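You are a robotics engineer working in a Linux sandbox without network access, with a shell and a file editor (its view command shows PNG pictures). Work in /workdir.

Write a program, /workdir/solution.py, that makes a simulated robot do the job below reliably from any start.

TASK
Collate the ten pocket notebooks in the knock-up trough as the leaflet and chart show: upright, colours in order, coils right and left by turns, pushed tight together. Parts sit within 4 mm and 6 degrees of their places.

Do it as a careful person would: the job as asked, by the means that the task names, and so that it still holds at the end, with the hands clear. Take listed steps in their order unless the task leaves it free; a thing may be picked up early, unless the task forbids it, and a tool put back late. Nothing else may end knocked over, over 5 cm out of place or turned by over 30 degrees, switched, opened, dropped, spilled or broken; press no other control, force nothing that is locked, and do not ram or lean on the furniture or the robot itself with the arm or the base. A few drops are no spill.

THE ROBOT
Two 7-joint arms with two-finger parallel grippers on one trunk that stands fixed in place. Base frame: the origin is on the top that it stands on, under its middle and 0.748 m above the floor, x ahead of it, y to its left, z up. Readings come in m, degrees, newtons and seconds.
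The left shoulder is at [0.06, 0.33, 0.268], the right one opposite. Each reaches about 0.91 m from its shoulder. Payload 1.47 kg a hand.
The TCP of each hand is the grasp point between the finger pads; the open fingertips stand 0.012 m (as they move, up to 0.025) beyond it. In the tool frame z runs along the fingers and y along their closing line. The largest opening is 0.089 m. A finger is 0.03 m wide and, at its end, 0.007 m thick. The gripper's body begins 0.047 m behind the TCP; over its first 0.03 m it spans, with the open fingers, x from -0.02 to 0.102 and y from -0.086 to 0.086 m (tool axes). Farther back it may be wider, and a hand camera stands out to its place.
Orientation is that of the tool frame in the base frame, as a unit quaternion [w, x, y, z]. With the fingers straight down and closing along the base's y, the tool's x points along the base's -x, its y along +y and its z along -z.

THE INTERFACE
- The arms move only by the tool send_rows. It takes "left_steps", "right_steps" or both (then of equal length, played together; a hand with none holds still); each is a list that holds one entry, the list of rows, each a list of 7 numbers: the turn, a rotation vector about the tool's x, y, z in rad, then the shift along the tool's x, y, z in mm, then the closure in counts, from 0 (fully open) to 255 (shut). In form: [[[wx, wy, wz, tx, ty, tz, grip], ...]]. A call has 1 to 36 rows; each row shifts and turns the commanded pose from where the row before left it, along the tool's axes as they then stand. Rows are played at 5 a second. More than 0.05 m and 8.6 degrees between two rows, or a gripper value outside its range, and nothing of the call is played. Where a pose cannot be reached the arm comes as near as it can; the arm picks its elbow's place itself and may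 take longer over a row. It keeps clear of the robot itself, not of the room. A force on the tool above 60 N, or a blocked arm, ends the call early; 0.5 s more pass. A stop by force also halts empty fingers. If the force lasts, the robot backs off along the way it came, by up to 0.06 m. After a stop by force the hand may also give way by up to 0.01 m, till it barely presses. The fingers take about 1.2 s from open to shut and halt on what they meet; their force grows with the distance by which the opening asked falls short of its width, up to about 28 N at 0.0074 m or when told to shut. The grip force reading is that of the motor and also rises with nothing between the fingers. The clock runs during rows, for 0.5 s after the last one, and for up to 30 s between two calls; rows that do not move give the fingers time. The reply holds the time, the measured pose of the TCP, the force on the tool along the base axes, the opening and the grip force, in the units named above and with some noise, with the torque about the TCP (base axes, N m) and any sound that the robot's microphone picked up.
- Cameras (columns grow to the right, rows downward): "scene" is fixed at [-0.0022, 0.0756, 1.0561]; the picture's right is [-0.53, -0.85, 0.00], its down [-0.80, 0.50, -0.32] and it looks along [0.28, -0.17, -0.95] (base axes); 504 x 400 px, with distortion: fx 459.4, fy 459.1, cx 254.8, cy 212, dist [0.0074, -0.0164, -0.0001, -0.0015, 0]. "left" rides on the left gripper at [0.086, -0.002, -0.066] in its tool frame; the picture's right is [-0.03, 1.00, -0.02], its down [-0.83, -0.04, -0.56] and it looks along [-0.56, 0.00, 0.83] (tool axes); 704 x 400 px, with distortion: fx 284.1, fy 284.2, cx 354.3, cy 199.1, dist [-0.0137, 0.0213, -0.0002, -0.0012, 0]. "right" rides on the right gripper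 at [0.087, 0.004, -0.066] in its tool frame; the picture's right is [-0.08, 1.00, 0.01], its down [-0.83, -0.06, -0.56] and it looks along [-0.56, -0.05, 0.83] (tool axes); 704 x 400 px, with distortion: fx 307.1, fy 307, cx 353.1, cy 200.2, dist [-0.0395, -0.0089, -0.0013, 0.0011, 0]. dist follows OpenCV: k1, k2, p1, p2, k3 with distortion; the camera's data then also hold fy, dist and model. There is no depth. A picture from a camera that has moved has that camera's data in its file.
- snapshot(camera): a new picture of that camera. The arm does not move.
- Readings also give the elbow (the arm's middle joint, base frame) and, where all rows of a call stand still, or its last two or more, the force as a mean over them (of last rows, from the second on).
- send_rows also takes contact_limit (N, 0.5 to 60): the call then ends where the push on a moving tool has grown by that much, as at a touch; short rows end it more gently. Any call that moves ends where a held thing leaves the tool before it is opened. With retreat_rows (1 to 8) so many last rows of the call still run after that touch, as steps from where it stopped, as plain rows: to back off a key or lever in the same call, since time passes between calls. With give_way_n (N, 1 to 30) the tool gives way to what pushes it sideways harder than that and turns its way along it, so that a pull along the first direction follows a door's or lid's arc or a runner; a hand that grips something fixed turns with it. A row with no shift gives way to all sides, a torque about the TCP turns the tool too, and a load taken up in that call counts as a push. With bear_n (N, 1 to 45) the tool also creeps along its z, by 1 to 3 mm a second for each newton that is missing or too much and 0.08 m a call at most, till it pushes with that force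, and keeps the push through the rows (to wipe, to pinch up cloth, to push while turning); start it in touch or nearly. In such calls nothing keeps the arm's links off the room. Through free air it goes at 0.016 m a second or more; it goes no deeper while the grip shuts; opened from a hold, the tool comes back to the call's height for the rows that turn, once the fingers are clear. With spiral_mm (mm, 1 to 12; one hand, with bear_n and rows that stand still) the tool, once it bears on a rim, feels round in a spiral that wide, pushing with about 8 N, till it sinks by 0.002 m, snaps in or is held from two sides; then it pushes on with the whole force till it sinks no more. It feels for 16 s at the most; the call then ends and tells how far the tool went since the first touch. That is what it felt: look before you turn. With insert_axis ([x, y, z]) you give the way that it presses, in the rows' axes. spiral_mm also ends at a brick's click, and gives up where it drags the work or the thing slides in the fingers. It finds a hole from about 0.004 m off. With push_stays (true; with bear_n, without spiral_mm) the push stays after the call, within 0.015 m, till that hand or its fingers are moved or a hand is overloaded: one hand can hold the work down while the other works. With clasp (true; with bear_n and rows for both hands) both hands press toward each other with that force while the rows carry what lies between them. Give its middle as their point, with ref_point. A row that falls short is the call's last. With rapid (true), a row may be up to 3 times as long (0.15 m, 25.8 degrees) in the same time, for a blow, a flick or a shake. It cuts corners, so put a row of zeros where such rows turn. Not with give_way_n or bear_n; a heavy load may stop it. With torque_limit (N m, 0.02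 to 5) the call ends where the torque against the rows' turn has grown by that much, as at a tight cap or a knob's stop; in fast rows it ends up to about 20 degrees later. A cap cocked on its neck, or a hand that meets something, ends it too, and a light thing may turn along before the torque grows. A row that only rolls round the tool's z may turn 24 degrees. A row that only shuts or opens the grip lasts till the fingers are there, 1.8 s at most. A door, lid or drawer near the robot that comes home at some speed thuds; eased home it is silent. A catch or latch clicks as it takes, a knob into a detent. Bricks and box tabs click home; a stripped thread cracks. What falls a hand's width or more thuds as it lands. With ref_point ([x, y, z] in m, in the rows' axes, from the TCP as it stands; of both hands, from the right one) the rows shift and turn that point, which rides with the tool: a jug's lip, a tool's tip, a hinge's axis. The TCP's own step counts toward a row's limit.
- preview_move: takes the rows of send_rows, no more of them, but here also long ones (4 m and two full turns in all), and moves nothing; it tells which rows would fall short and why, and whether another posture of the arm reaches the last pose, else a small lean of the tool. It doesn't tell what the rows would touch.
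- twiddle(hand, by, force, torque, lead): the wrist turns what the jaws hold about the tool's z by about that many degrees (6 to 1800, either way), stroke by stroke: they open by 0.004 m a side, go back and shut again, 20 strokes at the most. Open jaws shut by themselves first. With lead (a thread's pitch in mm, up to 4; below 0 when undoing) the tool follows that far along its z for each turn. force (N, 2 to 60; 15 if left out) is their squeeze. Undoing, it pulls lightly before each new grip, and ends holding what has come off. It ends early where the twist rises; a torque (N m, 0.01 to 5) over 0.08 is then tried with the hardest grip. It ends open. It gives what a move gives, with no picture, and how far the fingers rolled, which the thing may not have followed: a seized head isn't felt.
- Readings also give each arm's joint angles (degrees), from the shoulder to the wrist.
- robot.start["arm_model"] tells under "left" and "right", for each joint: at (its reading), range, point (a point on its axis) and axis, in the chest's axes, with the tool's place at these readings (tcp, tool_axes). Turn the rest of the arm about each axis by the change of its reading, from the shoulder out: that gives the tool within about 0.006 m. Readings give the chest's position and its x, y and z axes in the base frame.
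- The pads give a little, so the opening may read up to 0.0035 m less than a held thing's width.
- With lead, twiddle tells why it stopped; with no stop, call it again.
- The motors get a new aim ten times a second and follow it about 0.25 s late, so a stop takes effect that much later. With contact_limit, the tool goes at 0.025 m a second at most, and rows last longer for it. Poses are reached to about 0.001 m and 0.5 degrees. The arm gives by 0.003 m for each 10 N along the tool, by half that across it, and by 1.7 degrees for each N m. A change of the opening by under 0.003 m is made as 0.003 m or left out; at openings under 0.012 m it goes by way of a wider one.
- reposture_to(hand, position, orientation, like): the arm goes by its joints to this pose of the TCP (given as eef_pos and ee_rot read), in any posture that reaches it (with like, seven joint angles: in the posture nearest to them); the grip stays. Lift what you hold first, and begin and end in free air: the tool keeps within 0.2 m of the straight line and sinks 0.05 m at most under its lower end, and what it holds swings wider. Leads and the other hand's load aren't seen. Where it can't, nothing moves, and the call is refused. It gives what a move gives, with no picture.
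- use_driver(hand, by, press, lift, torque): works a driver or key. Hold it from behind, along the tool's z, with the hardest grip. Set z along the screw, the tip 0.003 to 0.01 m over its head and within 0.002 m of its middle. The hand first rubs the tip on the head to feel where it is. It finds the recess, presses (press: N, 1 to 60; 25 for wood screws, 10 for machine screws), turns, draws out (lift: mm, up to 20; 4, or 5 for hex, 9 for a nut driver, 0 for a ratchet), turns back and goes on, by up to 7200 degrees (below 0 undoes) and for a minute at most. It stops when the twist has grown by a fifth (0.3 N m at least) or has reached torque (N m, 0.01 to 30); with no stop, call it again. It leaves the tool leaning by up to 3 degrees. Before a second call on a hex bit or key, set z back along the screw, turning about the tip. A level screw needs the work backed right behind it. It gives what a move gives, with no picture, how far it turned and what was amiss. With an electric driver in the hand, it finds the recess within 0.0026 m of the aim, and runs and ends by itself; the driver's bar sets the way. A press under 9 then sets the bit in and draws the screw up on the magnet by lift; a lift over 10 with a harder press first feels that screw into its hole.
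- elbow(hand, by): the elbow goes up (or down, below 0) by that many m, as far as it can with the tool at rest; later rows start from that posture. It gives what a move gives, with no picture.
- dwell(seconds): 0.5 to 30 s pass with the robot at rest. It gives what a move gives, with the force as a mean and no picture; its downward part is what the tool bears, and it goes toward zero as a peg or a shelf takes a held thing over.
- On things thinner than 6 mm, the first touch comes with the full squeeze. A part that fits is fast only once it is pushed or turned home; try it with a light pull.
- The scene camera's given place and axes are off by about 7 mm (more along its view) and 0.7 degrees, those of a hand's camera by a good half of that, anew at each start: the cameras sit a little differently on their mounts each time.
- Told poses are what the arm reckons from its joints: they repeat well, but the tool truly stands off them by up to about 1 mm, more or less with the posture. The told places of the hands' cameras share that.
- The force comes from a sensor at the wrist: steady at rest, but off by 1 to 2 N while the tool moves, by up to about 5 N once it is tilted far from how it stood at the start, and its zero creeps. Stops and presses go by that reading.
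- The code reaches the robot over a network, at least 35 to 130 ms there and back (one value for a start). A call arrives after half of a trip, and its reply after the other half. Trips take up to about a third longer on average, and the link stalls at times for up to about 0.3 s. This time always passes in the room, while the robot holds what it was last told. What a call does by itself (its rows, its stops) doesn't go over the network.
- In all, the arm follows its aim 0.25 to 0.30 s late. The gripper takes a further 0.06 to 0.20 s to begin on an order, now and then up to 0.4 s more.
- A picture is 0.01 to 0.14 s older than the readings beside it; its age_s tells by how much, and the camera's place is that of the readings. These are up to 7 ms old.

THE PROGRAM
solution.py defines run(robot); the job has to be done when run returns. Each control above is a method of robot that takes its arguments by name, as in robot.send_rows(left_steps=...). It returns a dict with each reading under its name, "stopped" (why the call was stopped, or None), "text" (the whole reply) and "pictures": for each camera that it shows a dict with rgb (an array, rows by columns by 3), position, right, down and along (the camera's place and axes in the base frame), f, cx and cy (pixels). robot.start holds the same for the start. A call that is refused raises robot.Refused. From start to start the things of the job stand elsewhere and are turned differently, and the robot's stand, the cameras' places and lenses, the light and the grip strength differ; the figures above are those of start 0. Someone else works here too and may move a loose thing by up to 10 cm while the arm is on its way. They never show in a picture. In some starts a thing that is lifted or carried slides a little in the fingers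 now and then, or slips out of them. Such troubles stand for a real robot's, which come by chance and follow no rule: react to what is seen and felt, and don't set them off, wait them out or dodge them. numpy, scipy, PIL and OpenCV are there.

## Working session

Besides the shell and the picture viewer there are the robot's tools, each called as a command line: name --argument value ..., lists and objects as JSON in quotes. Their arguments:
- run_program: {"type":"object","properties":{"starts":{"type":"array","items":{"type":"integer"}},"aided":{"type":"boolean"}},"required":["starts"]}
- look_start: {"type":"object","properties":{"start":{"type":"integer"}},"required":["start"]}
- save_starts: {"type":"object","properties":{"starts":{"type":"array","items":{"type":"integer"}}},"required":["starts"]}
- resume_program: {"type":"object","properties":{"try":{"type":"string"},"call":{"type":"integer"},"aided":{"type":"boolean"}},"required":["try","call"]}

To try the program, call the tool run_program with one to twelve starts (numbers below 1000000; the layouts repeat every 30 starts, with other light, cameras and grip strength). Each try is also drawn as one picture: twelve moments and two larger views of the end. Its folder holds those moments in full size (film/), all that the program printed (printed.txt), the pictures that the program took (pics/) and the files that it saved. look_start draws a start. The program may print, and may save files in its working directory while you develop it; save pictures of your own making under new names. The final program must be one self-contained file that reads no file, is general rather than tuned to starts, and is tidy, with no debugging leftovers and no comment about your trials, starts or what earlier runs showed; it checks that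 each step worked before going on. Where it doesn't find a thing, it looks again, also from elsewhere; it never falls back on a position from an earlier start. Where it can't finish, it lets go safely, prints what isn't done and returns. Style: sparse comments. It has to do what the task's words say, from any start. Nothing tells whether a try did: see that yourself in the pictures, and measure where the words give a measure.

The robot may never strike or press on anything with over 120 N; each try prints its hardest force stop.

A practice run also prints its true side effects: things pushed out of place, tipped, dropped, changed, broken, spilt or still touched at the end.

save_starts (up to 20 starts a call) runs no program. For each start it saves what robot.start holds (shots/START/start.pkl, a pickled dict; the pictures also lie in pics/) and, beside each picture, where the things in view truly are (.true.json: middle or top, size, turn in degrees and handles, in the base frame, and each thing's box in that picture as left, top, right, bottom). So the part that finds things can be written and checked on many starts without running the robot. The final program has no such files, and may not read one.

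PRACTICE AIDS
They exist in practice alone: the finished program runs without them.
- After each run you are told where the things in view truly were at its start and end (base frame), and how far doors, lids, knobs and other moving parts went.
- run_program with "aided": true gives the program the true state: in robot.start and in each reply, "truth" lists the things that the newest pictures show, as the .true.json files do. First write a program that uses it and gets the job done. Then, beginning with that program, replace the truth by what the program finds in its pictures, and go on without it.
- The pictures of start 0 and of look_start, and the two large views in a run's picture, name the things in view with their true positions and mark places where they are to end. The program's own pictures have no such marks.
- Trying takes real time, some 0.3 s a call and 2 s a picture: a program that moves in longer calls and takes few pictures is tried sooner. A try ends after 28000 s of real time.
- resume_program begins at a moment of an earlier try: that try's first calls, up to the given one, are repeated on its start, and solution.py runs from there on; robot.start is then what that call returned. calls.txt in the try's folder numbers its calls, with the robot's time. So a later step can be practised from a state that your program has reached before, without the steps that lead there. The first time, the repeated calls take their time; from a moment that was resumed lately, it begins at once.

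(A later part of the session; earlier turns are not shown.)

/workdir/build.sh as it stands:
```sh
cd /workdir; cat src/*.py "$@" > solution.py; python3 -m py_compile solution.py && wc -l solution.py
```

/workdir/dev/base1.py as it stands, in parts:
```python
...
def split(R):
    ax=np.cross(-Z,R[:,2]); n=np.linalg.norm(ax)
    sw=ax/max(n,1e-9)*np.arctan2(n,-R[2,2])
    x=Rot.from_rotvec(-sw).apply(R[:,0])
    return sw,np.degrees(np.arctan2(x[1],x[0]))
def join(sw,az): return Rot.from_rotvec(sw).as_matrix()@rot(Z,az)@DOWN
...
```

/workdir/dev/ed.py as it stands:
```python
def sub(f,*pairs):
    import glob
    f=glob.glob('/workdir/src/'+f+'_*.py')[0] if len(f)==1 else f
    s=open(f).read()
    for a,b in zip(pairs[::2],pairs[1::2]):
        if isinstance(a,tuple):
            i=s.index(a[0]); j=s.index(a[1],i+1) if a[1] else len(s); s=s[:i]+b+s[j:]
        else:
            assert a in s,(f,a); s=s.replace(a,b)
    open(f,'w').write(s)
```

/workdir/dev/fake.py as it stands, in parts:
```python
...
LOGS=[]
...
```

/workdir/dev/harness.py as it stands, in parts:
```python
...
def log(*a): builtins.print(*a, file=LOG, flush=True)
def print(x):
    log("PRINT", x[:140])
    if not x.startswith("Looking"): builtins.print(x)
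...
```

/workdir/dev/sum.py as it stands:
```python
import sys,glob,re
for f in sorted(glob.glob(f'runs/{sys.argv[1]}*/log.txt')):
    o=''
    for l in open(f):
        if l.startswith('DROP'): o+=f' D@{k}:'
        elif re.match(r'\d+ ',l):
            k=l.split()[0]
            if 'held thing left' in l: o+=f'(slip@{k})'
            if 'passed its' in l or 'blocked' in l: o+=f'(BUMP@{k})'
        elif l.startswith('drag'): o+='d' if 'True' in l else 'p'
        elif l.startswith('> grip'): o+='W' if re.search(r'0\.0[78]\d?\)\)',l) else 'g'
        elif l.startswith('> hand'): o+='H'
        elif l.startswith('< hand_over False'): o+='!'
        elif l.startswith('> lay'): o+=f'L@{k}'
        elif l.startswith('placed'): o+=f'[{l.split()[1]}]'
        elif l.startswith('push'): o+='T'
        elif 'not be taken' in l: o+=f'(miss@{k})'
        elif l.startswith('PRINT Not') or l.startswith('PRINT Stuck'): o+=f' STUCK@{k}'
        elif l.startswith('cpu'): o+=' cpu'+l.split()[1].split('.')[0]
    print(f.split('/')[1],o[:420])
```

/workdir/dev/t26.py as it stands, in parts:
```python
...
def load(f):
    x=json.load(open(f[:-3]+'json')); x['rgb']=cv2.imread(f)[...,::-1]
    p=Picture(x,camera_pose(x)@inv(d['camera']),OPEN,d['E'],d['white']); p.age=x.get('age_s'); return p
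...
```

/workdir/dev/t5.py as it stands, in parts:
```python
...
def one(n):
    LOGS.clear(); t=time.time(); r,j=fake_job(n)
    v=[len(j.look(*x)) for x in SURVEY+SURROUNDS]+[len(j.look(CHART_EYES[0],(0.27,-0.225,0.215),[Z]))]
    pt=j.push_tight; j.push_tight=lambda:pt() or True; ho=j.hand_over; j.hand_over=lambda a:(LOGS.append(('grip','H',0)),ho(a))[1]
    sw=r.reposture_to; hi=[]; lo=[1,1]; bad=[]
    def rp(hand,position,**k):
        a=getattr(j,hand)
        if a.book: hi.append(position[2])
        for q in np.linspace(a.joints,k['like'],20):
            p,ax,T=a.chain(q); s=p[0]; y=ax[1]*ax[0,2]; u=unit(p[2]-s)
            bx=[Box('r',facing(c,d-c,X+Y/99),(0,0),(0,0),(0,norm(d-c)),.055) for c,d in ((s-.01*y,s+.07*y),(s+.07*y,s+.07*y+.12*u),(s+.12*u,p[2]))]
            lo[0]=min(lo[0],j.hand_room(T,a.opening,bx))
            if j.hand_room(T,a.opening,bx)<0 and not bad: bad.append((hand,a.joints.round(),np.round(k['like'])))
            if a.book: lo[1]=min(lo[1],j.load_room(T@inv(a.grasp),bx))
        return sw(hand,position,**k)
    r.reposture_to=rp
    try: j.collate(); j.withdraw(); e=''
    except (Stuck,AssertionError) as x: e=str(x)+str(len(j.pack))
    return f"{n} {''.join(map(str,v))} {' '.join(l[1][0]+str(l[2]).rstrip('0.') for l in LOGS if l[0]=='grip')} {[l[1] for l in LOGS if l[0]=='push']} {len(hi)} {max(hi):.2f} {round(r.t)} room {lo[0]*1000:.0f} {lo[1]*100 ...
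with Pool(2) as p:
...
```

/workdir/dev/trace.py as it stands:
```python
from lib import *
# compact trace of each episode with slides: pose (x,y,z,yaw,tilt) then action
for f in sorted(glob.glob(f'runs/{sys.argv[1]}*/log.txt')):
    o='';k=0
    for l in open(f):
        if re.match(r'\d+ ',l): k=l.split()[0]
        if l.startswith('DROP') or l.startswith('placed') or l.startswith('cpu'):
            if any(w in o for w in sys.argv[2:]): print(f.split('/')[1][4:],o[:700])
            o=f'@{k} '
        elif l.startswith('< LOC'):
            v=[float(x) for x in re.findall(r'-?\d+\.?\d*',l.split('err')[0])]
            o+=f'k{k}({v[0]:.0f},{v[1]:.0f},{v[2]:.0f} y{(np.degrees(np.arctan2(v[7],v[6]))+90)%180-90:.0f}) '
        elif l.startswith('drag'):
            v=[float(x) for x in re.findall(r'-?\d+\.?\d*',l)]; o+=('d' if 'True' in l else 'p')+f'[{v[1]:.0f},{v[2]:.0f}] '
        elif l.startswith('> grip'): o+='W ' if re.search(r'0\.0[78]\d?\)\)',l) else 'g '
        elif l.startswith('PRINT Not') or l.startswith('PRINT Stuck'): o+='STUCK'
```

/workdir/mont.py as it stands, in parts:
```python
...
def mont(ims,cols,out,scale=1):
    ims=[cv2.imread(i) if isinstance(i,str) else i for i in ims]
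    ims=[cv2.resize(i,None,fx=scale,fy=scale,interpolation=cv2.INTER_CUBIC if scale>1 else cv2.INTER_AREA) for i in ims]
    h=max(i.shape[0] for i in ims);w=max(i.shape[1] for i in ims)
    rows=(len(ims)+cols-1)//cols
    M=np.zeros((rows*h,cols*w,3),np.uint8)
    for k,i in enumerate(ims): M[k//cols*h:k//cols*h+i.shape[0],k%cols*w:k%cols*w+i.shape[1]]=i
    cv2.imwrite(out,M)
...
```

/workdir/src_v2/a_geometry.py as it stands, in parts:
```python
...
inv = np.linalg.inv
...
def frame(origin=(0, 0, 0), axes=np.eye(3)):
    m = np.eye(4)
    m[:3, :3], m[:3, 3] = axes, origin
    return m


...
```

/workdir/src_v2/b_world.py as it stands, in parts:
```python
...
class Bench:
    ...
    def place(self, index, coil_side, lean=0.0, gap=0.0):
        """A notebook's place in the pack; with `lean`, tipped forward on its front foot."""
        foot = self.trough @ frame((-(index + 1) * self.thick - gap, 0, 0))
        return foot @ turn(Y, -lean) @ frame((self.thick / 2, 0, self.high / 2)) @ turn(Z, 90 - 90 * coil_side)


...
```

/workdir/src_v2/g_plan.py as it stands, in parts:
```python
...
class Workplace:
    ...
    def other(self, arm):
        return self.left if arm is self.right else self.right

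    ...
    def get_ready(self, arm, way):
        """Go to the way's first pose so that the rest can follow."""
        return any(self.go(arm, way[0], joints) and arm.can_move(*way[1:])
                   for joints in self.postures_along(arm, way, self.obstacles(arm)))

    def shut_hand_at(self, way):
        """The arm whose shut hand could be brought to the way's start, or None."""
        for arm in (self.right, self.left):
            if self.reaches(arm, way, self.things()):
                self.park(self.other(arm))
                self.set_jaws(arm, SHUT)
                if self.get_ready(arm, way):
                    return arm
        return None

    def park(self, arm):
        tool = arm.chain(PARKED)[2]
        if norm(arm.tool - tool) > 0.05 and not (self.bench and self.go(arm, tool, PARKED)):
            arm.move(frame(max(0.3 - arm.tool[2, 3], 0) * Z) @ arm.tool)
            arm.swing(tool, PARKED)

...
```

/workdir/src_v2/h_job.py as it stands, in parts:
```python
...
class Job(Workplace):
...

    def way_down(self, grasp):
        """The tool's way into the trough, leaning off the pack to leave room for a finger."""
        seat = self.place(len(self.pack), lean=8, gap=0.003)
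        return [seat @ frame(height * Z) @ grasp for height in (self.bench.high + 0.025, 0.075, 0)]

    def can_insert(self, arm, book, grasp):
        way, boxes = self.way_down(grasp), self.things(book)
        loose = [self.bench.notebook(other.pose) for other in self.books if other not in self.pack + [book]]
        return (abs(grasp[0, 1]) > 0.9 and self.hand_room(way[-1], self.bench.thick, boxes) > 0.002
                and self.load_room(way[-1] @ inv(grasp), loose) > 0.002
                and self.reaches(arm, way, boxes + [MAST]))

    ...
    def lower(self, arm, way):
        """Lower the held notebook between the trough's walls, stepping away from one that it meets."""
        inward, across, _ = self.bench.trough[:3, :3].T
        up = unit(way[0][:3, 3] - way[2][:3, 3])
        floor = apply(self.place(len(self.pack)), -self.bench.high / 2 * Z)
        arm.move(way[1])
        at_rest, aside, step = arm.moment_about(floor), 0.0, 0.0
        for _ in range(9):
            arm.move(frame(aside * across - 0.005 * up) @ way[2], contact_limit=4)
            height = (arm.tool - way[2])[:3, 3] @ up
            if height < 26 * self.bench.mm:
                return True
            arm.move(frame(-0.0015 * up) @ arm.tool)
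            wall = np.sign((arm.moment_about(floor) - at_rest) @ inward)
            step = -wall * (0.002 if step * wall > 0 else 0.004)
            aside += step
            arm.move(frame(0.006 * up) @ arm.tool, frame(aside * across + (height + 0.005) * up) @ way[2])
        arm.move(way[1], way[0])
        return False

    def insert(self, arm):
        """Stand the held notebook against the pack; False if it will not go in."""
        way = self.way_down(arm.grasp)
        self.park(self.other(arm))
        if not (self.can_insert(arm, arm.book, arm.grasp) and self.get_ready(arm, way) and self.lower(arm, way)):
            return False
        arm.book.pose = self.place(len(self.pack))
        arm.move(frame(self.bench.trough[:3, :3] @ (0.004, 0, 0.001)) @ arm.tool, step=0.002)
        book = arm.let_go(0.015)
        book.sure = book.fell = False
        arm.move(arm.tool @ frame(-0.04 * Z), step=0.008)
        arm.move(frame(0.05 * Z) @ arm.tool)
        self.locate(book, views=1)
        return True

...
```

```bash
cd /workdir && python3 - <<'E'
import sys; sys.path.insert(0,'dev')
from ed import sub
sub('h','''    def way_down(self, grasp):
        """The tool's way into the trough, leaning off the pack to leave room for a finger."""
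        seat = self.place(len(self.pack), lean=8, gap=0.003)
        return [seat @ frame(height * Z) @ grasp for height in (self.bench.high + 0.025, 0.075, 0)]
''','''    def way_down(self, grasp, first_lean=8):
        """The tool's way into the trough, leaning off the pack to leave room for a finger."""
        return [self.place(len(self.pack), lean=lean, gap=0.003) @ frame(height * Z) @ grasp
                for lean, height in ((first_lean, self.bench.high + 0.025), (8, 0.075), (8, 0))]
''',
'''        way = self.way_down(arm.grasp)
        self.park(self.other(arm))
        if not (self.can_insert(arm, arm.book, arm.grasp) and self.get_ready(arm, way) and self.lower(arm, way)):
            return False
''','''        self.park(self.other(arm))
        if not (self.can_insert(arm, arm.book, arm.grasp)
                and any(self.get_ready(arm, self.way_down(arm.grasp, lean)) for lean in (36, 28, 20, 8))
                and self.lower(arm, self.way_down(arm.grasp))):
            return False
''',
'''        inward, across, _ = self.bench.trough[:3, :3].T
''','''        log("lean", round(np.degrees(np.arcsin((inv(self.bench.pose) @ arm.tool @ inv(arm.grasp))[0, 2]))))
        inward, across, _ = self.bench.trough[:3, :3].T
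''')
sub('dev/t5.py',"{[l[1] for l in LOGS if l[0]=='push']}","{[l[1] for l in LOGS if l[0]=='push']} {''.join(str(round((l[1]+16)/8)) for l in LOGS if l[0]=='lean')}")
E
time python3 dev/t5.py 2>&1 | cut -c1-150
```

```text
0 1111111111 r r r r r1.7 l0.3 r r r r [40] 0000000000 14 0.41 240 room 16 50 cpu 24  
1 1111111111 r r r r r r r r r r [40] 0000000000 10 0.29 201 room 50 50 cpu 6  
2 1111111111 r r r l r0.3 r r r r r [40] 0000000000 10 0.30 231 room 50 50 cpu 34  
3 1111111111 r r r r r0.3 r r r r r [40] 0000000000 11 0.42 192 room 50 50 cpu 14  
4 1111111111 r r r r r0.3 r r r r r [40] 0000000000 10 0.32 191 room 50 50 cpu 7  
5 1111111111 r r r r r r r r r r [40] 1010101010 10 0.31 196 room 50 50 cpu 10  
6 1111111111 r r r r r0.3 r0.3 r r r r [40] 0000000010 11 0.42 199 room 50 50 cpu 24  
7 1111111111 r r r r r r r r r r [40] 0000000000 10 0.31 186 room 50 50 cpu 7  
8 1111111111 r r r r r1.7 r0.3 r r r r [40] 0000000000 11 0.39 213 room 18 39 cpu 19  
9 1111111111 r r r r0.3 r r r r r0.3 r [40] 0000000111 10 0.34 190 room 50 50 cpu 10  
10 1111111111 r r r r r0.3 r0.3 r r r r [40] 0010001011 10 0.32 200 room 50 50 cpu 11  
11 1111111111 r r r r r r r r r r [40] 0000000000 10 0.30 195 room 50 50 cpu 9  
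12 1111111111 r r r r r1.7 r1.3 r0.3 r r r [40] 0000000000 12 0.41 253 room 21 47 cpu 21  
13 1111111111 r r r r r0.3 r r r r r [40] 0000001010 10 0.34 198 room 50 50 cpu 22  
14 1111111111 r0.3 r0.3 r l0.3 r r r r r0.3 r [40] 0004000010 10 0.32 207 room 41 50 cpu 22  
15 1111111111 r r r r r r r r r r [40] 0000000000 10 0.30 192 room 50 50 cpu 8  
16 1111111101 r r r r0.3 r r r r r0.3 r [40] 0000000010 10 0.31 187 room 50 50 cpu 9  
17 1111111111 r r r r0.3 r r r r r r [40] 0000000111 10 0.34 189 room 50 50 cpu 11  
18 1111111111 r r r r0.3 r0.3 r r r r r [40] 0000011111 10 0.33 195 room 50 50 cpu 22  
19 1111111111 r r r r r r r r r r [40] 0000000000 10 0.30 207 room 50 50 cpu 6  
20 1111111111 r r r r0.3 r r r r r0.3 r [40] 0000000111 10 0.34 194 room 50 50 cpu 15  
21 1111111111 r r r r r r r r r r [40] 0000000000 10 0.29 186 room 50 50 cpu 7  
22 1111111111 r r r r r r r r r r [40] 0010101010 10 0.30 199 room 50 50 cpu 7  
23 1111111111 r r r r r0.3 r r r r r [40] 0000000000 11 0.44 200 room 50 50 cpu 18  
24 1111111111 r r r r r0.3 r r r r r [40] 0000001010 10 0.33 208 room 50 50 cpu 8  
25 1111111101 r r0.3 r l0.3 r r r r r0.3 r [40] 0000000010 10 0.32 201 room 50 50 cpu 17  
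26 1111111111 r r r r0.3 r r r r r0.3 r [40] 0000000111 10 0.33 198 room 50 50 cpu 11  
27 1111111111 r r r r r r r r r r [40] 0000000000 10 0.30 201 room 25 50 cpu 12  
28 1111111111 r r r r r r r r r r [40] 1010101020 10 0.30 201 room 50 50 cpu 12  
29 1111111111 r r r r r r r r r r [40] 0000000000 11 0.43 202 room 50 50 cpu 19  
real	3m42.056s
user	7m0.380s
sys	0m0.134s
```

```bash
cd /workdir && sed -i 's/^SEED = .*/SEED = 12; U_DROP = (0.1, 0.95)/' dev/drops.py && sh build.sh dev/harness.py dev/drops.py
```

```text
1513 solution.py
```

run_program --starts '[0,1,3,5,9,11,16,18,22,26,28,29]' --aided true

```text
start 0: the program ran to its end; ended at 1133 s after 497 calls; force stops 0; side effects: none; picture: runs/038_start0/film.png
truly, at the start (base frame, m): pocket notebook middle [0.305, 0.081, 0.064], turned -97.0 degrees; pocket notebook middle [0.344, 0.076, 0.064], turned -97.0 degrees; pocket notebook middle [0.384, 0.072, 0.064], turned -97.0 degrees; pocket notebook middle [0.225, 0.09, 0.064], turned -97.0 degrees; pocket notebook middle [0.18, -0.308, 0.064], turned -97.0 degrees; pocket notebook middle [0.22, -0.312, 0.064], turned -97.0 degrees; pocket notebook middle [0.259, -0.317, 0.064], turned -97.0 degrees; pocket notebook middle [0.299, -0.321, 0.064], turned -97.0 degrees; pocket notebook middle [0.265, 0.085, 0.064], turned -97.0 degrees; pocket notebook middle [0.339, -0.326, 0.064], turned -97.0 degrees; collating chart middle [0.52, -0.379, 0.2], turned -97.0 degrees; leaflet middle [0.585, 0.06, 0.2], turned -97.0 degrees
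truly, at the end (base frame, m): pocket notebook middle [0.331, -0.125, 0.076], turned 83.0 degrees; pocket notebook middle [0.323, -0.123, 0.078], turned -97.0 degrees; pocket notebook middle [0.316, -0.121, 0.081], turned 83.0 degrees; pocket notebook middle [0.308, -0.122, 0.084], turned -97.0 degrees; pocket notebook middle [0.301, -0.119, 0.087], turned 83.0 degrees; pocket notebook middle [0.293, -0.12, 0.089], turned -97.0 degrees; pocket notebook middle [0.286, -0.118, 0.092], turned 83.0 degrees; pocket notebook middle [0.279, -0.116, 0.095], turned -96.0 degrees; pocket notebook middle [0.271, -0.115, 0.097], turned 84.0 degrees; pocket notebook middle [0.263, -0.115, 0.1], turned -96.0 degrees

start 1: the program ran to its end; ended at 831 s after 411 calls; force stops 0; side effects: none; picture: runs/038_start1/film.png
truly, at the start (base frame, m): pocket notebook middle [0.378, 0.217, 0.061], turned -96.0 degrees; pocket notebook middle [0.415, 0.212, 0.061], turned -96.0 degrees; pocket notebook middle [0.452, 0.208, 0.061], turned -96.0 degrees; pocket notebook middle [0.304, 0.225, 0.061], turned -96.0 degrees; pocket notebook middle [0.26, -0.173, 0.061], turned -96.0 degrees; pocket notebook middle [0.297, -0.177, 0.061], turned -96.0 degrees; pocket notebook middle [0.334, -0.181, 0.061], turned -96.0 degrees; pocket notebook middle [0.372, -0.185, 0.061], turned -96.0 degrees; pocket notebook middle [0.341, 0.221, 0.061], turned -96.0 degrees; pocket notebook middle [0.409, -0.189, 0.061], turned -96.0 degrees; collating chart middle [0.594, -0.23, 0.195], turned -95.0 degrees; leaflet middle [0.643, 0.182, 0.206], turned -96.0 degrees
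truly, at the end (base frame, m): pocket notebook middle [0.398, 0.012, 0.072], turned 84.0 degrees; pocket notebook middle [0.391, 0.014, 0.074], turned -96.0 degrees; pocket notebook middle [0.384, 0.013, 0.077], turned 84.0 degrees; pocket notebook middle [0.377, 0.015, 0.08], turned -96.0 degrees; pocket notebook middle [0.37, 0.015, 0.082], turned 84.0 degrees; pocket notebook middle [0.363, 0.016, 0.085], turned -96.0 degrees; pocket notebook middle [0.356, 0.017, 0.087], turned 84.0 degrees; pocket notebook middle [0.349, 0.02, 0.09], turned -96.0 degrees; pocket notebook middle [0.342, 0.018, 0.092], turned 84.0 degrees; pocket notebook middle [0.335, 0.02, 0.095], turned -96.0 degrees

start 3: the program ran to its end; ended at 1197 s after 578 calls; force stops 0; side effects: none; picture: runs/038_start3/film.png
truly, at the start (base frame, m): pocket notebook middle [0.349, 0.13, 0.071], turned -93.0 degrees; pocket notebook middle [0.39, 0.127, 0.071], turned -93.0 degrees; pocket notebook middle [0.432, 0.125, 0.071], turned -93.0 degrees; pocket notebook middle [0.266, 0.134, 0.071], turned -93.0 degrees; pocket notebook middle [0.243, -0.265, 0.071], turned -93.0 degrees; pocket notebook middle [0.284, -0.267, 0.071], turned -93.0 degrees; pocket notebook middle [0.325, -0.27, 0.071], turned -93.0 degrees; pocket notebook middle [0.367, -0.272, 0.071], turned -93.0 degrees; pocket notebook middle [0.308, 0.132, 0.071], turned -93.0 degrees; pocket notebook middle [0.408, -0.275, 0.071], turned -93.0 degrees; collating chart middle [0.591, -0.31, 0.205], turned -93.0 degrees; leaflet middle [0.615, 0.109, 0.209], turned -93.0 degrees
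truly, at the end (base frame, m): pocket notebook middle [0.385, -0.073, 0.083], turned 87.0 degrees; pocket notebook middle [0.377, -0.071, 0.086], turned -93.0 degrees; pocket notebook middle [0.369, -0.074, 0.089], turned 87.0 degrees; pocket notebook middle [0.361, -0.072, 0.092], turned -93.0 degrees; pocket notebook middle [0.354, -0.07, 0.095], turned 87.0 degrees; pocket notebook middle [0.346, -0.069, 0.098], turned -93.0 degrees; pocket notebook middle [0.338, -0.069, 0.1], turned 87.0 degrees; pocket notebook middle [0.33, -0.07, 0.103], turned -93.0 degrees; pocket notebook middle [0.322, -0.071, 0.106], turned 87.0 degrees; pocket notebook middle [0.315, -0.068, 0.109], turned -93.0 degrees

start 5: the program ran to its end; ended at 1660 s after 732 calls; force stops 0; side effects: none; picture: runs/038_start5/film.png
truly, at the start (base frame, m): pocket notebook middle [0.354, 0.229, 0.068], turned -103.0 degrees; pocket notebook middle [0.392, 0.221, 0.068], turned -103.0 degrees; pocket notebook middle [0.43, 0.212, 0.068], turned -103.0 degrees; pocket notebook middle [0.277, 0.247, 0.068], turned -103.0 degrees; pocket notebook middle [0.188, -0.143, 0.068], turned -103.0 degrees; pocket notebook middle [0.226, -0.152, 0.068], turned -103.0 degrees; pocket notebook middle [0.265, -0.161, 0.068], turned -103.0 degrees; pocket notebook middle [0.303, -0.17, 0.068], turned -103.0 degrees; pocket notebook middle [0.315, 0.238, 0.068], turned -103.0 degrees; pocket notebook middle [0.342, -0.178, 0.068], turned -103.0 degrees; collating chart middle [0.523, -0.245, 0.208], turned -103.0 degrees; leaflet middle [0.616, 0.164, 0.204], turned -103.0 degrees
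truly, at the end (base frame, m): pocket notebook middle [0.356, 0.024, 0.079], turned 77.0 degrees; pocket notebook middle [0.349, 0.025, 0.082], turned -103.0 degrees; pocket notebook middle [0.341, 0.025, 0.085], turned 77.0 degrees; pocket notebook middle [0.335, 0.03, 0.087], turned -103.0 degrees; pocket notebook middle [0.328, 0.032, 0.09], turned 77.0 degrees; pocket notebook middle [0.32, 0.031, 0.093], turned -103.0 degrees; pocket notebook middle [0.313, 0.034, 0.095], turned 77.0 degrees; pocket notebook middle [0.306, 0.036, 0.098], turned -103.0 degrees; pocket notebook middle [0.298, 0.037, 0.101], turned 77.0 degrees; pocket notebook middle [0.291, 0.038, 0.104], turned -103.0 degrees
Not done: too much went wrong; 9 of 10 notebooks are in the pack.

start 9: the program ran to its end; ended at 931 s after 468 calls; force stops 0; side effects: none; picture: runs/038_start9/film.png
truly, at the start (base frame, m): pocket notebook middle [0.224, 0.204, 0.075], turned -78.0 degrees; pocket notebook middle [0.266, 0.213, 0.075], turned -78.0 degrees; pocket notebook middle [0.307, 0.222, 0.075], turned -78.0 degrees; pocket notebook middle [0.141, 0.185, 0.075], turned -78.0 degrees; pocket notebook middle [0.227, -0.205, 0.075], turned -78.0 degrees; pocket notebook middle [0.269, -0.196, 0.075], turned -78.0 degrees; pocket notebook middle [0.31, -0.187, 0.075], turned -78.0 degrees; pocket notebook middle [0.352, -0.178, 0.075], turned -78.0 degrees; pocket notebook middle [0.182, 0.194, 0.075], turned -78.0 degrees; pocket notebook middle [0.394, -0.169, 0.075], turned -78.0 degrees; leaflet middle [0.489, 0.257, 0.214], turned -78.0 degrees; collating chart middle [0.58, -0.153, 0.212], turned -78.0 degrees
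truly, at the end (base frame, m): pocket notebook middle [0.318, 0.019, 0.087], turned 102.0 degrees; pocket notebook middle [0.31, 0.018, 0.09], turned -78.0 degrees; pocket notebook middle [0.302, 0.016, 0.093], turned 102.0 degrees; pocket notebook middle [0.295, 0.013, 0.096], turned -78.0 degrees; pocket notebook middle [0.286, 0.013, 0.099], turned 102.0 degrees; pocket notebook middle [0.279, 0.01, 0.102], turned -78.0 degrees; pocket notebook middle [0.271, 0.01, 0.105], turned 102.0 degrees; pocket notebook middle [0.263, 0.008, 0.108], turned -78.0 degrees; pocket notebook middle [0.255, 0.005, 0.111], turned 102.0 degrees; pocket notebook middle [0.247, 0.005, 0.114], turned -78.0 degrees

start 11: the program ran to its end; ended at 772 s after 341 calls; force stops 0; side effects: none; picture: runs/038_start11/film.png
truly, at the start (base frame, m): pocket notebook middle [0.331, 0.177, 0.064], turned -80.0 degrees; pocket notebook middle [0.368, 0.184, 0.064], turned -80.0 degrees; pocket notebook middle [0.404, 0.19, 0.064], turned -80.0 degrees; pocket notebook middle [0.257, 0.164, 0.064], turned -80.0 degrees; pocket notebook middle [0.325, -0.23, 0.064], turned -80.0 degrees; pocket notebook middle [0.362, -0.223, 0.064], turned -80.0 degrees; pocket notebook middle [0.399, -0.217, 0.064], turned -80.0 degrees; pocket notebook middle [0.436, -0.211, 0.064], turned -80.0 degrees; pocket notebook middle [0.294, 0.171, 0.064], turned -80.0 degrees; pocket notebook middle [0.473, -0.204, 0.064], turned -80.0 degrees; leaflet middle [0.599, 0.207, 0.199], turned -82.0 degrees; collating chart middle [0.663, -0.18, 0.195], turned -80.0 degrees
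truly, at the end (base frame, m): pocket notebook middle [0.407, -0.013, 0.075], turned 100.0 degrees; pocket notebook middle [0.4, -0.012, 0.078], turned -80.0 degrees; pocket notebook middle [0.393, -0.015, 0.081], turned 100.0 degrees; pocket notebook middle [0.386, -0.015, 0.083], turned -80.0 degrees; pocket notebook middle [0.411, -0.116, 0.001], turned 100.0 degrees; pocket notebook middle [0.362, -0.223, 0.064], turned -80.0 degrees; pocket notebook middle [0.399, -0.217, 0.064], turned -80.0 degrees; pocket notebook middle [0.436, -0.211, 0.064], turned -80.0 degrees; pocket notebook middle [0.29, 0.17, 0.064], turned -80.0 degrees; pocket notebook middle [0.473, -0.204, 0.064], turned -80.0 degrees
Not done: the next notebook cannot be grasped; 4 of 10 notebooks are in the pack.

start 16: the program ran to its end; ended at 841 s after 434 calls; force stops 0; side effects: none; picture: runs/038_start16/film.png
truly, at the start (base frame, m): pocket notebook middle [0.235, 0.254, 0.068], turned -76.0 degrees; pocket notebook middle [0.272, 0.263, 0.068], turned -76.0 degrees; pocket notebook middle [0.31, 0.273, 0.068], turned -76.0 degrees; pocket notebook middle [0.159, 0.235, 0.068], turned -76.0 degrees; pocket notebook middle [0.256, -0.153, 0.068], turned -76.0 degrees; pocket notebook middle [0.293, -0.144, 0.068], turned -76.0 degrees; pocket notebook middle [0.331, -0.134, 0.068], turned -76.0 degrees; pocket notebook middle [0.369, -0.125, 0.068], turned -76.0 degrees; pocket notebook middle [0.197, 0.244, 0.068], turned -76.0 degrees; pocket notebook middle [0.407, -0.116, 0.068], turned -76.0 degrees; leaflet middle [0.495, 0.313, 0.211], turned -76.0 degrees; collating chart middle [0.597, -0.094, 0.216], turned -76.0 degrees
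truly, at the end (base frame, m): pocket notebook middle [0.326, 0.071, 0.079], turned 104.0 degrees; pocket notebook middle [0.319, 0.069, 0.082], turned -76.0 degrees; pocket notebook middle [0.311, 0.068, 0.085], turned 104.0 degrees; pocket notebook middle [0.305, 0.064, 0.087], turned -76.0 degrees; pocket notebook middle [0.298, 0.062, 0.09], turned 104.0 degrees; pocket notebook middle [0.29, 0.063, 0.093], turned -76.0 degrees; pocket notebook middle [0.283, 0.058, 0.095], turned 104.0 degrees; pocket notebook middle [0.276, 0.058, 0.098], turned -76.0 degrees; pocket notebook middle [0.269, 0.056, 0.101], turned 104.0 degrees; pocket notebook middle [0.261, 0.054, 0.103], turned -76.0 degrees

start 18: the program ran to its end; ended at 631 s after 263 calls; force stops 0; side effects: ten purple was dropped, not set down; picture: runs/038_start18/film.png
truly, at the start (base frame, m): pocket notebook middle [0.219, 0.181, 0.071], turned -82.0 degrees; pocket notebook middle [0.259, 0.187, 0.071], turned -82.0 degrees; pocket notebook middle [0.299, 0.193, 0.071], turned -82.0 degrees; pocket notebook middle [0.139, 0.169, 0.071], turned -82.0 degrees; pocket notebook middle [0.198, -0.226, 0.071], turned -82.0 degrees; pocket notebook middle [0.238, -0.22, 0.071], turned -82.0 degrees; pocket notebook middle [0.278, -0.214, 0.071], turned -82.0 degrees; pocket notebook middle [0.318, -0.208, 0.071], turned -82.0 degrees; pocket notebook middle [0.179, 0.175, 0.071], turned -82.0 degrees; pocket notebook middle [0.358, -0.202, 0.071], turned -82.0 degrees; collating chart middle [0.549, -0.199, 0.209], turned -82.0 degrees; leaflet middle [0.487, 0.216, 0.211], turned -82.0 degrees
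truly, at the end (base frame, m): pocket notebook middle [0.296, -0.008, 0.083], turned 98.0 degrees; pocket notebook middle [0.289, -0.009, 0.086], turned -82.0 degrees; pocket notebook middle [0.281, -0.01, 0.089], turned 98.0 degrees; pocket notebook middle [0.274, -0.014, 0.092], turned -82.0 degrees; pocket notebook middle [0.283, -0.119, 0.031], turned -59.0 degrees; pocket notebook middle [0.238, -0.22, 0.071], turned -82.0 degrees; pocket notebook middle [0.28, -0.214, 0.071], turned -82.0 degrees; pocket notebook middle [0.318, -0.208, 0.071], turned -82.0 degrees; pocket notebook middle [0.179, 0.175, 0.071], turned -82.0 degrees; pocket notebook middle [0.358, -0.202, 0.071], turned -82.0 degrees
Not done: the next notebook cannot be grasped; 4 of 10 notebooks are in the pack.

start 22: the program ran to its end; ended at 983 s after 492 calls; force stops 0; side effects: none; picture: runs/038_start22/film.png
truly, at the start (base frame, m): pocket notebook middle [0.326, 0.225, 0.065], turned -99.0 degrees; pocket notebook middle [0.364, 0.219, 0.065], turned -99.0 degrees; pocket notebook middle [0.401, 0.214, 0.065], turned -99.0 degrees; pocket notebook middle [0.25, 0.237, 0.065], turned -99.0 degrees; pocket notebook middle [0.19, -0.159, 0.065], turned -99.0 degrees; pocket notebook middle [0.227, -0.164, 0.065], turned -99.0 degrees; pocket notebook middle [0.265, -0.17, 0.065], turned -99.0 degrees; pocket notebook middle [0.303, -0.176, 0.065], turned -99.0 degrees; pocket notebook middle [0.288, 0.231, 0.065], turned -99.0 degrees; pocket notebook middle [0.34, -0.182, 0.065], turned -99.0 degrees; collating chart middle [0.525, -0.236, 0.211], turned -99.0 degrees; leaflet middle [0.589, 0.18, 0.203], turned -99.0 degrees
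truly, at the end (base frame, m): pocket notebook middle [0.339, 0.021, 0.076], turned 81.0 degrees; pocket notebook middle [0.332, 0.021, 0.078], turned -99.0 degrees; pocket notebook middle [0.325, 0.023, 0.081], turned 81.0 degrees; pocket notebook middle [0.318, 0.025, 0.084], turned -99.0 degrees; pocket notebook middle [0.31, 0.024, 0.086], turned 81.0 degrees; pocket notebook middle [0.303, 0.028, 0.089], turned -99.0 degrees; pocket notebook middle [0.296, 0.029, 0.091], turned 81.0 degrees; pocket notebook middle [0.289, 0.029, 0.094], turned -99.0 degrees; pocket notebook middle [0.282, 0.03, 0.097], turned 81.0 degrees; pocket notebook middle [0.275, 0.032, 0.099], turned -99.0 degrees

start 26: the program crashed; ended at 766 s after 279 calls; force stops 0; side effects: none; picture: runs/038_start26/film.png
truly, at the start (base frame, m): pocket notebook middle [0.213, 0.192, 0.068], turned -76.0 degrees; pocket notebook middle [0.253, 0.202, 0.068], turned -76.0 degrees; pocket notebook middle [0.293, 0.212, 0.068], turned -76.0 degrees; pocket notebook middle [0.132, 0.173, 0.068], turned -76.0 degrees; pocket notebook middle [0.225, -0.216, 0.068], turned -76.0 degrees; pocket notebook middle [0.266, -0.206, 0.068], turned -76.0 degrees; pocket notebook middle [0.306, -0.197, 0.068], turned -76.0 degrees; pocket notebook middle [0.347, -0.187, 0.068], turned -76.0 degrees; pocket notebook middle [0.172, 0.183, 0.068], turned -76.0 degrees; pocket notebook middle [0.387, -0.177, 0.068], turned -76.0 degrees; leaflet middle [0.473, 0.25, 0.208], turned -76.0 degrees; collating chart middle [0.572, -0.158, 0.21], turned -76.0 degrees
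truly, at the end (base frame, m): pocket notebook middle [0.305, 0.01, 0.081], turned 104.0 degrees; pocket notebook middle [0.298, 0.007, 0.084], turned -76.0 degrees; pocket notebook middle [0.29, 0.004, 0.086], turned 104.0 degrees; pocket notebook middle [0.283, 0.003, 0.089], turned -76.0 degrees; pocket notebook middle [0.275, 0.001, 0.092], turned 104.0 degrees; pocket notebook middle [0.043, 0.133, 0.003], turned 131.0 degrees; pocket notebook middle [0.306, -0.197, 0.068], turned -76.0 degrees; pocket notebook middle [0.347, -0.187, 0.068], turned -76.0 degrees; pocket notebook middle [0.172, 0.183, 0.068], turned -76.0 degrees; pocket notebook middle [0.387, -0.177, 0.068], turned -76.0 degrees
Traceback (most recent call last):
  File "solution.py", line 1487, in run
    _run(Proxy(robot))
    ~~~~^^^^^^^^^^^^^^
  File "solution.py", line 1424, in run
    job.collate()
    ~~~~~~~~~~~^^
  File "solution.py", line 1406, in collate
    if self.step():
       ~~~~~~~~~^^
  File "solution.py", line 1395, in step
    self.locate(lost)
    ~~~~~~~~~~~^^^^^^
  File "solution.py", line 1474, in g
    r = f(s, *a, **k)
  File "solution.py", line 1320, in locate
    book.pose, seen = Search(pictures, self.bench, book.hues, boxes).find(expected)
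                      ~~~~~~~~~~~~~~~~~~~~~~~~~~~~~~~~~~~~~~~~~~~~~~~~~~~^^^^^^^^^^
  File "solution.py", line 579, in find
    best = self.fitted(expected, 5)
  File "solution.py", line 570, in fitted
    pose, support = fit_notebook(self.pictures, self.bench, pose, self.boxes, (reach, 5, 4, 3, 2, 2))
                    ~~~~~~~~~~~~^^^^^^^^^^^^^^^^^^^^^^^^^^^^^^^^^^^^^^^^^^^^^^^^^^^^^^^^^^^^^^^^^^^^^
  File "solution.py", line 433, in fit_notebook
    x, support = fit(pictures, model, others, np.zeros(6), [0.002] * 3 + [0.04] * 3, reaches)
                 ~~~^^^^^^^^^^^^^^^^^^^^^^^^^^^^^^^^^^^^^^^^^^^^^^^^^^^^^^^^^^^^^^^^^^^^^^^^^
  File "solution.py", line 352, in fit
    edges = Edges(*map(np.concatenate, zip(*found)))
TypeError: Edges.__new__() missing 6 required positional arguments: 'owner', 'spots', 'across', 'offset', 'weight', and 'border'

start 28: the program ran to its end; ended at 988 s after 502 calls; force stops 0; side effects: none; picture: runs/038_start28/film.png
truly, at the start (base frame, m): pocket notebook middle [0.367, 0.23, 0.061], turned -104.0 degrees; pocket notebook middle [0.404, 0.221, 0.061], turned -104.0 degrees; pocket notebook middle [0.441, 0.212, 0.061], turned -104.0 degrees; pocket notebook middle [0.293, 0.248, 0.061], turned -104.0 degrees; pocket notebook middle [0.197, -0.14, 0.061], turned -104.0 degrees; pocket notebook middle [0.234, -0.149, 0.061], turned -104.0 degrees; pocket notebook middle [0.271, -0.158, 0.061], turned -104.0 degrees; pocket notebook middle [0.308, -0.167, 0.061], turned -104.0 degrees; pocket notebook middle [0.33, 0.239, 0.061], turned -104.0 degrees; pocket notebook middle [0.345, -0.177, 0.061], turned -104.0 degrees; leaflet middle [0.62, 0.154, 0.201], turned -105.0 degrees; collating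 chart middle [0.524, -0.239, 0.194], turned -104.0 degrees
truly, at the end (base frame, m): pocket notebook middle [0.361, 0.024, 0.072], turned 76.0 degrees; pocket notebook middle [0.354, 0.027, 0.075], turned -104.0 degrees; pocket notebook middle [0.347, 0.03, 0.077], turned 76.0 degrees; pocket notebook middle [0.34, 0.03, 0.08], turned -104.0 degrees; pocket notebook middle [0.333, 0.031, 0.082], turned 76.0 degrees; pocket notebook middle [0.326, 0.033, 0.085], turned -104.0 degrees; pocket notebook middle [0.319, 0.035, 0.088], turned 76.0 degrees; pocket notebook middle [0.312, 0.036, 0.09], turned -104.0 degrees; pocket notebook middle [0.305, 0.038, 0.093], turned 76.0 degrees; pocket notebook middle [0.298, 0.04, 0.096], turned -104.0 degrees

start 29: the program ran to its end; ended at 999 s after 495 calls; force stops 0; side effects: none; picture: runs/038_start29/film.png
truly, at the start (base frame, m): pocket notebook middle [0.389, 0.173, 0.073], turned -103.0 degrees; pocket notebook middle [0.43, 0.164, 0.073], turned -103.0 degrees; pocket notebook middle [0.47, 0.155, 0.073], turned -103.0 degrees; pocket notebook middle [0.307, 0.192, 0.073], turned -103.0 degrees; pocket notebook middle [0.219, -0.198, 0.073], turned -103.0 degrees; pocket notebook middle [0.26, -0.208, 0.073], turned -103.0 degrees; pocket notebook middle [0.301, -0.217, 0.073], turned -103.0 degrees; pocket notebook middle [0.341, -0.226, 0.073], turned -103.0 degrees; pocket notebook middle [0.348, 0.183, 0.073], turned -103.0 degrees; pocket notebook middle [0.382, -0.235, 0.073], turned -103.0 degrees; collating chart middle [0.555, -0.28, 0.196], turned -105.0 degrees; leaflet middle [0.647, 0.119, 0.198], turned -103.0 degrees
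truly, at the end (base frame, m): pocket notebook middle [0.395, -0.033, 0.085], turned 77.0 degrees; pocket notebook middle [0.387, -0.031, 0.088], turned -103.0 degrees; pocket notebook middle [0.379, -0.031, 0.09], turned 77.0 degrees; pocket notebook middle [0.372, -0.028, 0.093], turned -103.0 degrees; pocket notebook middle [0.364, -0.027, 0.096], turned 77.0 degrees; pocket notebook middle [0.356, -0.024, 0.099], turned -103.0 degrees; pocket notebook middle [0.349, -0.021, 0.102], turned 77.0 degrees; pocket notebook middle [0.341, -0.02, 0.105], turned -103.0 degrees; pocket notebook middle [0.333, -0.018, 0.108], turned 77.0 degrees; pocket notebook middle [0.326, -0.016, 0.11], turned -103.0 degrees
```

```bash
cd /workdir; python3 dev/sum.py 038; python3 dev/trace.py 038 '[' STUCK W
```

```text
038_start0 g[0]g[1]g D@66:dWHg[2]g[3]g D@169:gHgHg[4]g[5]g[6]g D@292:WHg[7]g D@356:dWHg[8]g D@434:WHg[9]T cpu258
038_start1 g[0]g[1]Tg D@69:g[2]Tg D@125:WHg[3]g[4]g[5]g[6]g D@237:WHg[7]g[8]g D@332:WHgHg[9]T cpu118
038_start11 g D@26:g[0]g D@75:WHWHg[1]Tg D@153:pWH!L@207WHg[2]Tg[3]Tg D@290:d STUCK@340 cpu151
038_start16 g D@26:g[0]g D@71:WHg[1]g D@137:g(miss@156)g(miss@169)WHgHg[2]g[3]g[4]g D@277:WHgHg[5]g[6]g[7]g[8]g[9]T cpu111
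038_start18 g[0]g[1]g D@64:g[2]g D@112:g[3]g D@164:ddpd STUCK@262 cpu164
038_start22 g D@26:WHgHg[0]g D@92:pdpdWHg[1]Tg[2]g D@248:WHg[3]g D@306:WHg[4]g[5]g D@381:WHg[6]g[7]g[8]g[9]T cpu178
038_start26 g[0]g D@45:WHgHg[1]g D@108:g[2]g[3]g[4]g D@188:pdd
038_start28 g[0]g[1]g D@64:gHg[2]g D@122:WHg[3]g[4]g D@195:g[5]g D@243:g[6]g D@295:WHWHWHg[7]g D@384:WHg[8]g D@444:gHg[9]T cpu155
038_start29 g D@26:g[0]g D@70:g[1]g[2]g D@161:g[3]g D@212:WHg[4]g D@265:WHg[5]g D@331:WHg[6]g[7]g D@402:WHgHg[8]g[9]T cpu171
038_start3 g D@26:gHg[0]g D@104:WHg[1]g D@174:gHg[2]g D@230:g[3]g D@283:WH!L@347WHg[4]g D@406:WHg[5]g D@460:WHg[6]g[7]g[8]g[9]T cpu240
038_start5 g D@26:dWHg[0]g D@104:pWHgWHgWHg[1]g[2]g D@263:WHg[3]g D@316:ddWHg[4]g[5]g D@426:W(miss@444)W(miss@457)W(miss@469)W(miss@481)W(miss@493)W(miss@506)W(miss@519)W(miss@531)pWHg[6]g D@602:WHg[7]g D@669:WHg[8]g STUCK@731 cpu368
038_start9 g[0]g D@45:gHg[1]g[2]g[3]g D@137:WHg[4]g[5]g[6]g D@247:g[7]g D@291:gg[8]g D@384:g(slip@414)g[9]TT cpu144
start0 @66 k88(-88,99,-0 y-6) d[-87,-23] k102(-170,82,-7 y0) W g k136(31,1,78 y0) 
start0 @292 k318(-109,-1,27 y0) W g k346(-6,1,93 y0) 
start0 @356 k379(-122,17,-1 y66) d[-60,-0] k395(-179,19,-7 y72) W g k424(-14,2,97 y0) 
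start0 @434 k457(-146,140,-1 y-53) W g k488(-21,0,98 y0) 
start1 @125 k140(-150,88,-5 y-29) W g k170(23,0,75 y0) 
start1 @237 k261(-152,2,-6 y0) W g k303(-6,1,87 y0) 
start1 @332 k356(-88,14,37 y9) W g g k402(-19,-1,91 y0) 
start11 @75 k89(27,130,21 y45) W W g k138(30,-1,73 y0) 
start11 @153 k178(-105,140,15 y-37) p[-90,-0] k199(-114,135,0 y-41) W k219(-190,-80,-6 y0) W g k251(28,2,74 y0) 
start11 @290 k315(34,-85,1 y6) d[-160,-11] k340(30,-103,-6 y0) STUCK
start16 @71 k96(-101,2,32 y41) W g k127(36,1,76 y0) 
start16 @137 k150(33,96,43 y63) g k163(33,96,44 y63) g k176(33,96,44 y63) W g g k229(30,2,77 y0) 
start16 @277 k290(-75,-1,41 y0) W g g k342(8,1,85 y0) 
start18 @164 k179(14,-116,23 y17) d[-5,19] k200(14,-116,22 y17) d[-14,14] k220(14,-116,22 y17) p[19,5] k242(23,-115,22 y17) d[-48,13] k262(18,-108,23 y29) STUCK
start22 @26 k39(-8,96,29 y-90) W g g k82(45,-1,69 y0) 
start22 @92 k105(-8,110,21 y-45) p[19,5] k126(-8,109,21 y-45) d[19,5] k139(11,117,22 y-41) p[-26,-15] k158(-6,109,21 y-49) d[14,14] k171(8,124,24 y-45) W g k214(27,0,75 y0) 
start22 @248 k264(-121,115,15 y27) W g k296(22,-0,77 y0) 
start22 @306 k321(-129,-0,-1 y0) W g k352(15,2,80 y0) 
start22 @381 k396(-154,24,-7 y24) W g k426(0,-1,87 y0) 
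start26 @45 k58(15,140,30 y-90) W g g k98(40,-0,81 y0) 
start28 @122 k135(-97,-3,29 y0) W g k166(22,-0,79 y0) 
start28 @295 k318(-70,5,46 y0) W W W g k374(-6,1,91 y0) 
start28 @384 k399(-27,82,41 y-90) W g k434(-13,-1,91 y0) 
start29 @212 k226(-117,1,27 y0) W g k255(18,-1,87 y0) 
start29 @265 k288(-125,2,25 y0) W g k321(9,0,91 y0) 
start29 @331 k344(-159,-108,-7 y29) W g k373(3,1,93 y0) 
start29 @402 k426(-79,6,49 y0) W g g k466(-13,1,100 y0) 
start3 @104 k135(-147,-1,-2 y0) W g k164(41,1,79 y0) 
start3 @283 k306(-59,-1,52 y0) W k366(-194,-80,-7 y0) W g k396(18,0,87 y0) 
start3 @406 k421(-190,-0,-6 y-11) W g k450(11,1,89 y0) 
start3 @460 k482(-190,-51,-6 y11) W g k511(3,2,94 y0) 
start5 @26 k40(-56,106,4 y-11) d[-126,-34] k65(-177,94,-6 y11) W g k94(46,1,73 y0) 
start5 @104 k119(66,110,-1 y0) p[19,-5] k135(82,111,-0 y0) W g k170(38,-1,82 y0) W g k205(38,-1,83 y0) W g k234(37,-0,75 y0) 
start5 @263 k277(-141,59,-1 y0) W g k306(24,-1,80 y0) 
start5 @316 k329(16,-121,15 y0) d[-77,21] k350(-37,-112,0 y-6) d[-140,-0] k366(-176,-110,-6 y-6) W g k397(17,-1,82 y0) 
start5 @426 k439(43,-95,35 y-90) W k451(43,-95,35 y-90) W k464(43,-96,35 y-90) W k475(43,-96,35 y-90) W k488(43,-95,35 y-90) W k501(43,-95,35 y-90) W k514(43,-95,35 y-90) W k526(43,-95,35 y-90) W k537(43,-95,35 y-90) p[-220,-0] k559(-114,-79,-1 y-79) W g k592(2,0,89 y0) 
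start5 @602 k626(-172,11,-6 y6) W g k659(-6,-0,92 y0) 
start5 @669 k683(-112,2,25 y0) W g k712(-13,0,94 y0) 
start5 @712 g k731(-21,1,98 y0) STUCK
start9 @137 k161(-123,9,28 y-7) W g k191(18,0,90 y0) 
```

```bash
cd /workdir && cat > dev/calls.py <<'E'
import sys,re
run=sys.argv[1]
for rng in sys.argv[2:]:
    a,b=map(int,rng.split('-')); k=0
    for l in open(f'runs/{run}/log.txt'):
        m=re.match(r'(\d+) ',l)
        if m: k=int(m[1])
        if a<=k<=b and not re.match(r'\d+ snap|find|> |located',l):
            l=re.sub(r'\s+',' ',l); l=re.sub(r'(\]) \[[^\]]*\] F',r'\1 F',l); print(l.replace('. ',' ').replace('.]',']')[:125])
E
python3 dev/calls.py 038_start5 441-444 455-457; echo; python3 dev/calls.py 037_start11 124-130 145-150 189-195; echo; python3 dev/calls.py 038_start11 179-185 316-321; echo; python3 dev/calls.py 038_start26 188-280 | grep -E "LOC|drag"
```

```text
442 send_r r 995.7 [ 43 -98 104] F [2.0, 1.0, -0.9] o 0.0888 
443 send_r r 998.0 [ 44 -81 76] F [1.8, 0.4, 2.6] o 0.0888 and): the force on the tool changed by as much as 
444 send_r r 999.5 [ 43 -104 117] F [2.1, 0.8, -0.8] o 0.0888 
PRINT Looking again: a notebook could not be taken up 
455 send_r r 1029.7 [ 44 -100 89] F [0.8, 0.3, 0.1] o 0.0888 
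456 send_r r 1032.2 [ 43 -100 55] F [1.2, 0.1, 1.6] o 0.0888 and): the force on the tool changed by as much as 
457 send_r r 1033.6 [ 44 -102 104] F [1.0, 0.1, -0.1] o 0.0888 
PRINT Looking again: a notebook could not be taken up 

124 send_r r 323.4 [-88 77 126] F [0.1, 0.0, 0.8] o 0.0 
125 repost r 330.0 [ 53 125 120] F [0.4, -0.4, -0.1] o 0.0 
drag False 1 [-180 -0 0] 
127 send_r r 333.6 [ 53 125 49] F [-0.1, -0.3, 0.2] o 0.0 
128 send_r r 335.3 [ 45 121 51] F [2.2, -1.1, -0.2] o 0.0 and): the force on the tool changed by as much as 
129 send_r r 338.7 [ 46 122 122] F [0.3, -0.4, 0.2] o 0.0 
130 repost r 341.1 [-160 124 249] F [0.4, -0.5, 0.1] o 0.0 
145 send_r r 390.4 [-90 75 128] F [0.6, -0.1, 0.8] o 0.0 
146 repost r 395.2 [-25 106 105] F [-0.2, -0.7, 0.3] o 0.0 
drag True 1 [-180 -0 0] 
148 send_r r 399.2 [-25 105 35] F [0.2, -1.2, 2.2] o 0.0 and): the force on the tool changed by as much as 
149 send_r r 407.0 [-204 106 14] F [4.0, -0.5, 6.2] o 0.0 
150 send_r r 410.5 [-203 105 81] F [0.0, -0.4, 0.2] o 0.0 
189 send_r r 525.0 [-138 140 133] F [-0.1, -0.4, 0.6] o 0.0 
190 repost r 527.1 [ 14 86 210] F [0.6, 0.7, -0.3] o 0.0 
191 repost r 528.2 [ 14 86 110] F [1.0, 0.9, -0.4] o 0.0 
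drag False 1 [-140 -0 0] 
193 send_r r 531.8 [ 13 118 48] F [0.4, 0.8, -0.4] o 0.0 
194 send_r r 538.0 [-127 119 49] F [0.4, 0.4, -0.1] o 0.0 
195 send_r r 541.5 [-123 86 110] F [1.3, 0.3, -0.2] o 0.0 

179 send_r r 377.5 [-138 39 105] F [0.9, 0.7, -0.6] o 0.0 
180 repost r 380.1 [-27 120 119] F [-0.2, -0.5, 0.5] o 0.0 
drag False 1 [-90 -0 0] 
182 send_r r 383.6 [-28 119 49] F [-0.1, -0.3, 0.2] o 0.0 
183 send_r r 387.9 [-118 119 50] F [-0.2, -0.8, 0.4] o 0.0 
184 send_r r 391.3 [-115 120 120] F [0.4, 0.0, -0.1] o 0.0 
185 repost r 393.0 [-122 128 132] F [-0.5, -0.7, -0.2] o 0.0 
316 repost r 683.8 [-61 -84 203] F [0.1, -0.8, 2.0] o 0.0889 
317 repost r 687.8 [ -41 -107 757] F [1.0, 0.4, 0.6] o 0.0889 
318 send_r l 689.1 [ 4 154 757] F [0.6, 0.1, -0.2] o 0.0 
319 repost l 696.5 [-55 -89 87] F [0.6, -0.1, -0.1] o 0.0 
drag True 0 [-160 -10.9 0 ] 
321 send_r l 700.3 [-23 -91 29] F [1.0, -0.6, 1.1] o 0.0 nd): the force on the tool changed by as much as w 

< LOC [-146 140 16] n [ 0.4 -0 -0.9] head [-0.5 -0.9 -0.2] err (array([-0.3, 0.7, -1.2]), 101, 101) 
drag False 22 [-49.5 49.5 0 ] 
< LOC [-175 177 -2] n [ 0.1 0 -1 ] head [-0.9 -0.5 -0.1] err (array([ 0 , 0.2, -0 ]), 94, 94) 
drag True 23 [-52 30 0] 
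< LOC [-175 178 -2] n [ 0.1 0 -1 ] head [-0.9 -0.5 -0.1] err (array([ 0 , 0.4, -0.5]), 94, 94) 
drag True 21 [-45 77.9 0 ] 
```

```bash
cd /workdir && cat > dev/see.py <<'E'
from lib import *
# see.py run:k ... -> last two snapshots before call k
ims=[]
for a in sys.argv[1:]:
    run,k=a.split(':'); sn=[int(l.split()[2]) for l in open(f'runs/{run}/log.txt') if re.match(r'\d+ snap',l) and int(l.split()[0])<=int(k)]
    for s in sn[-2:]:
        im=np.ascontiguousarray(pickle.load(open(f'runs/{run}/s{s}.pkl','rb'))['data']['rgb'][40:340,190:510,::-1]); cv2.putText(im,a,(3,15),0,.5,(255,255,255),2); ims.append(im)
mont(ims,4,'v/a.png')
E
python3 dev/see.py 038_start5:439 038_start18:179 037_start11:123 038_start11:340 037_start28:557 037_start9:352
```

```text
(no output)
```

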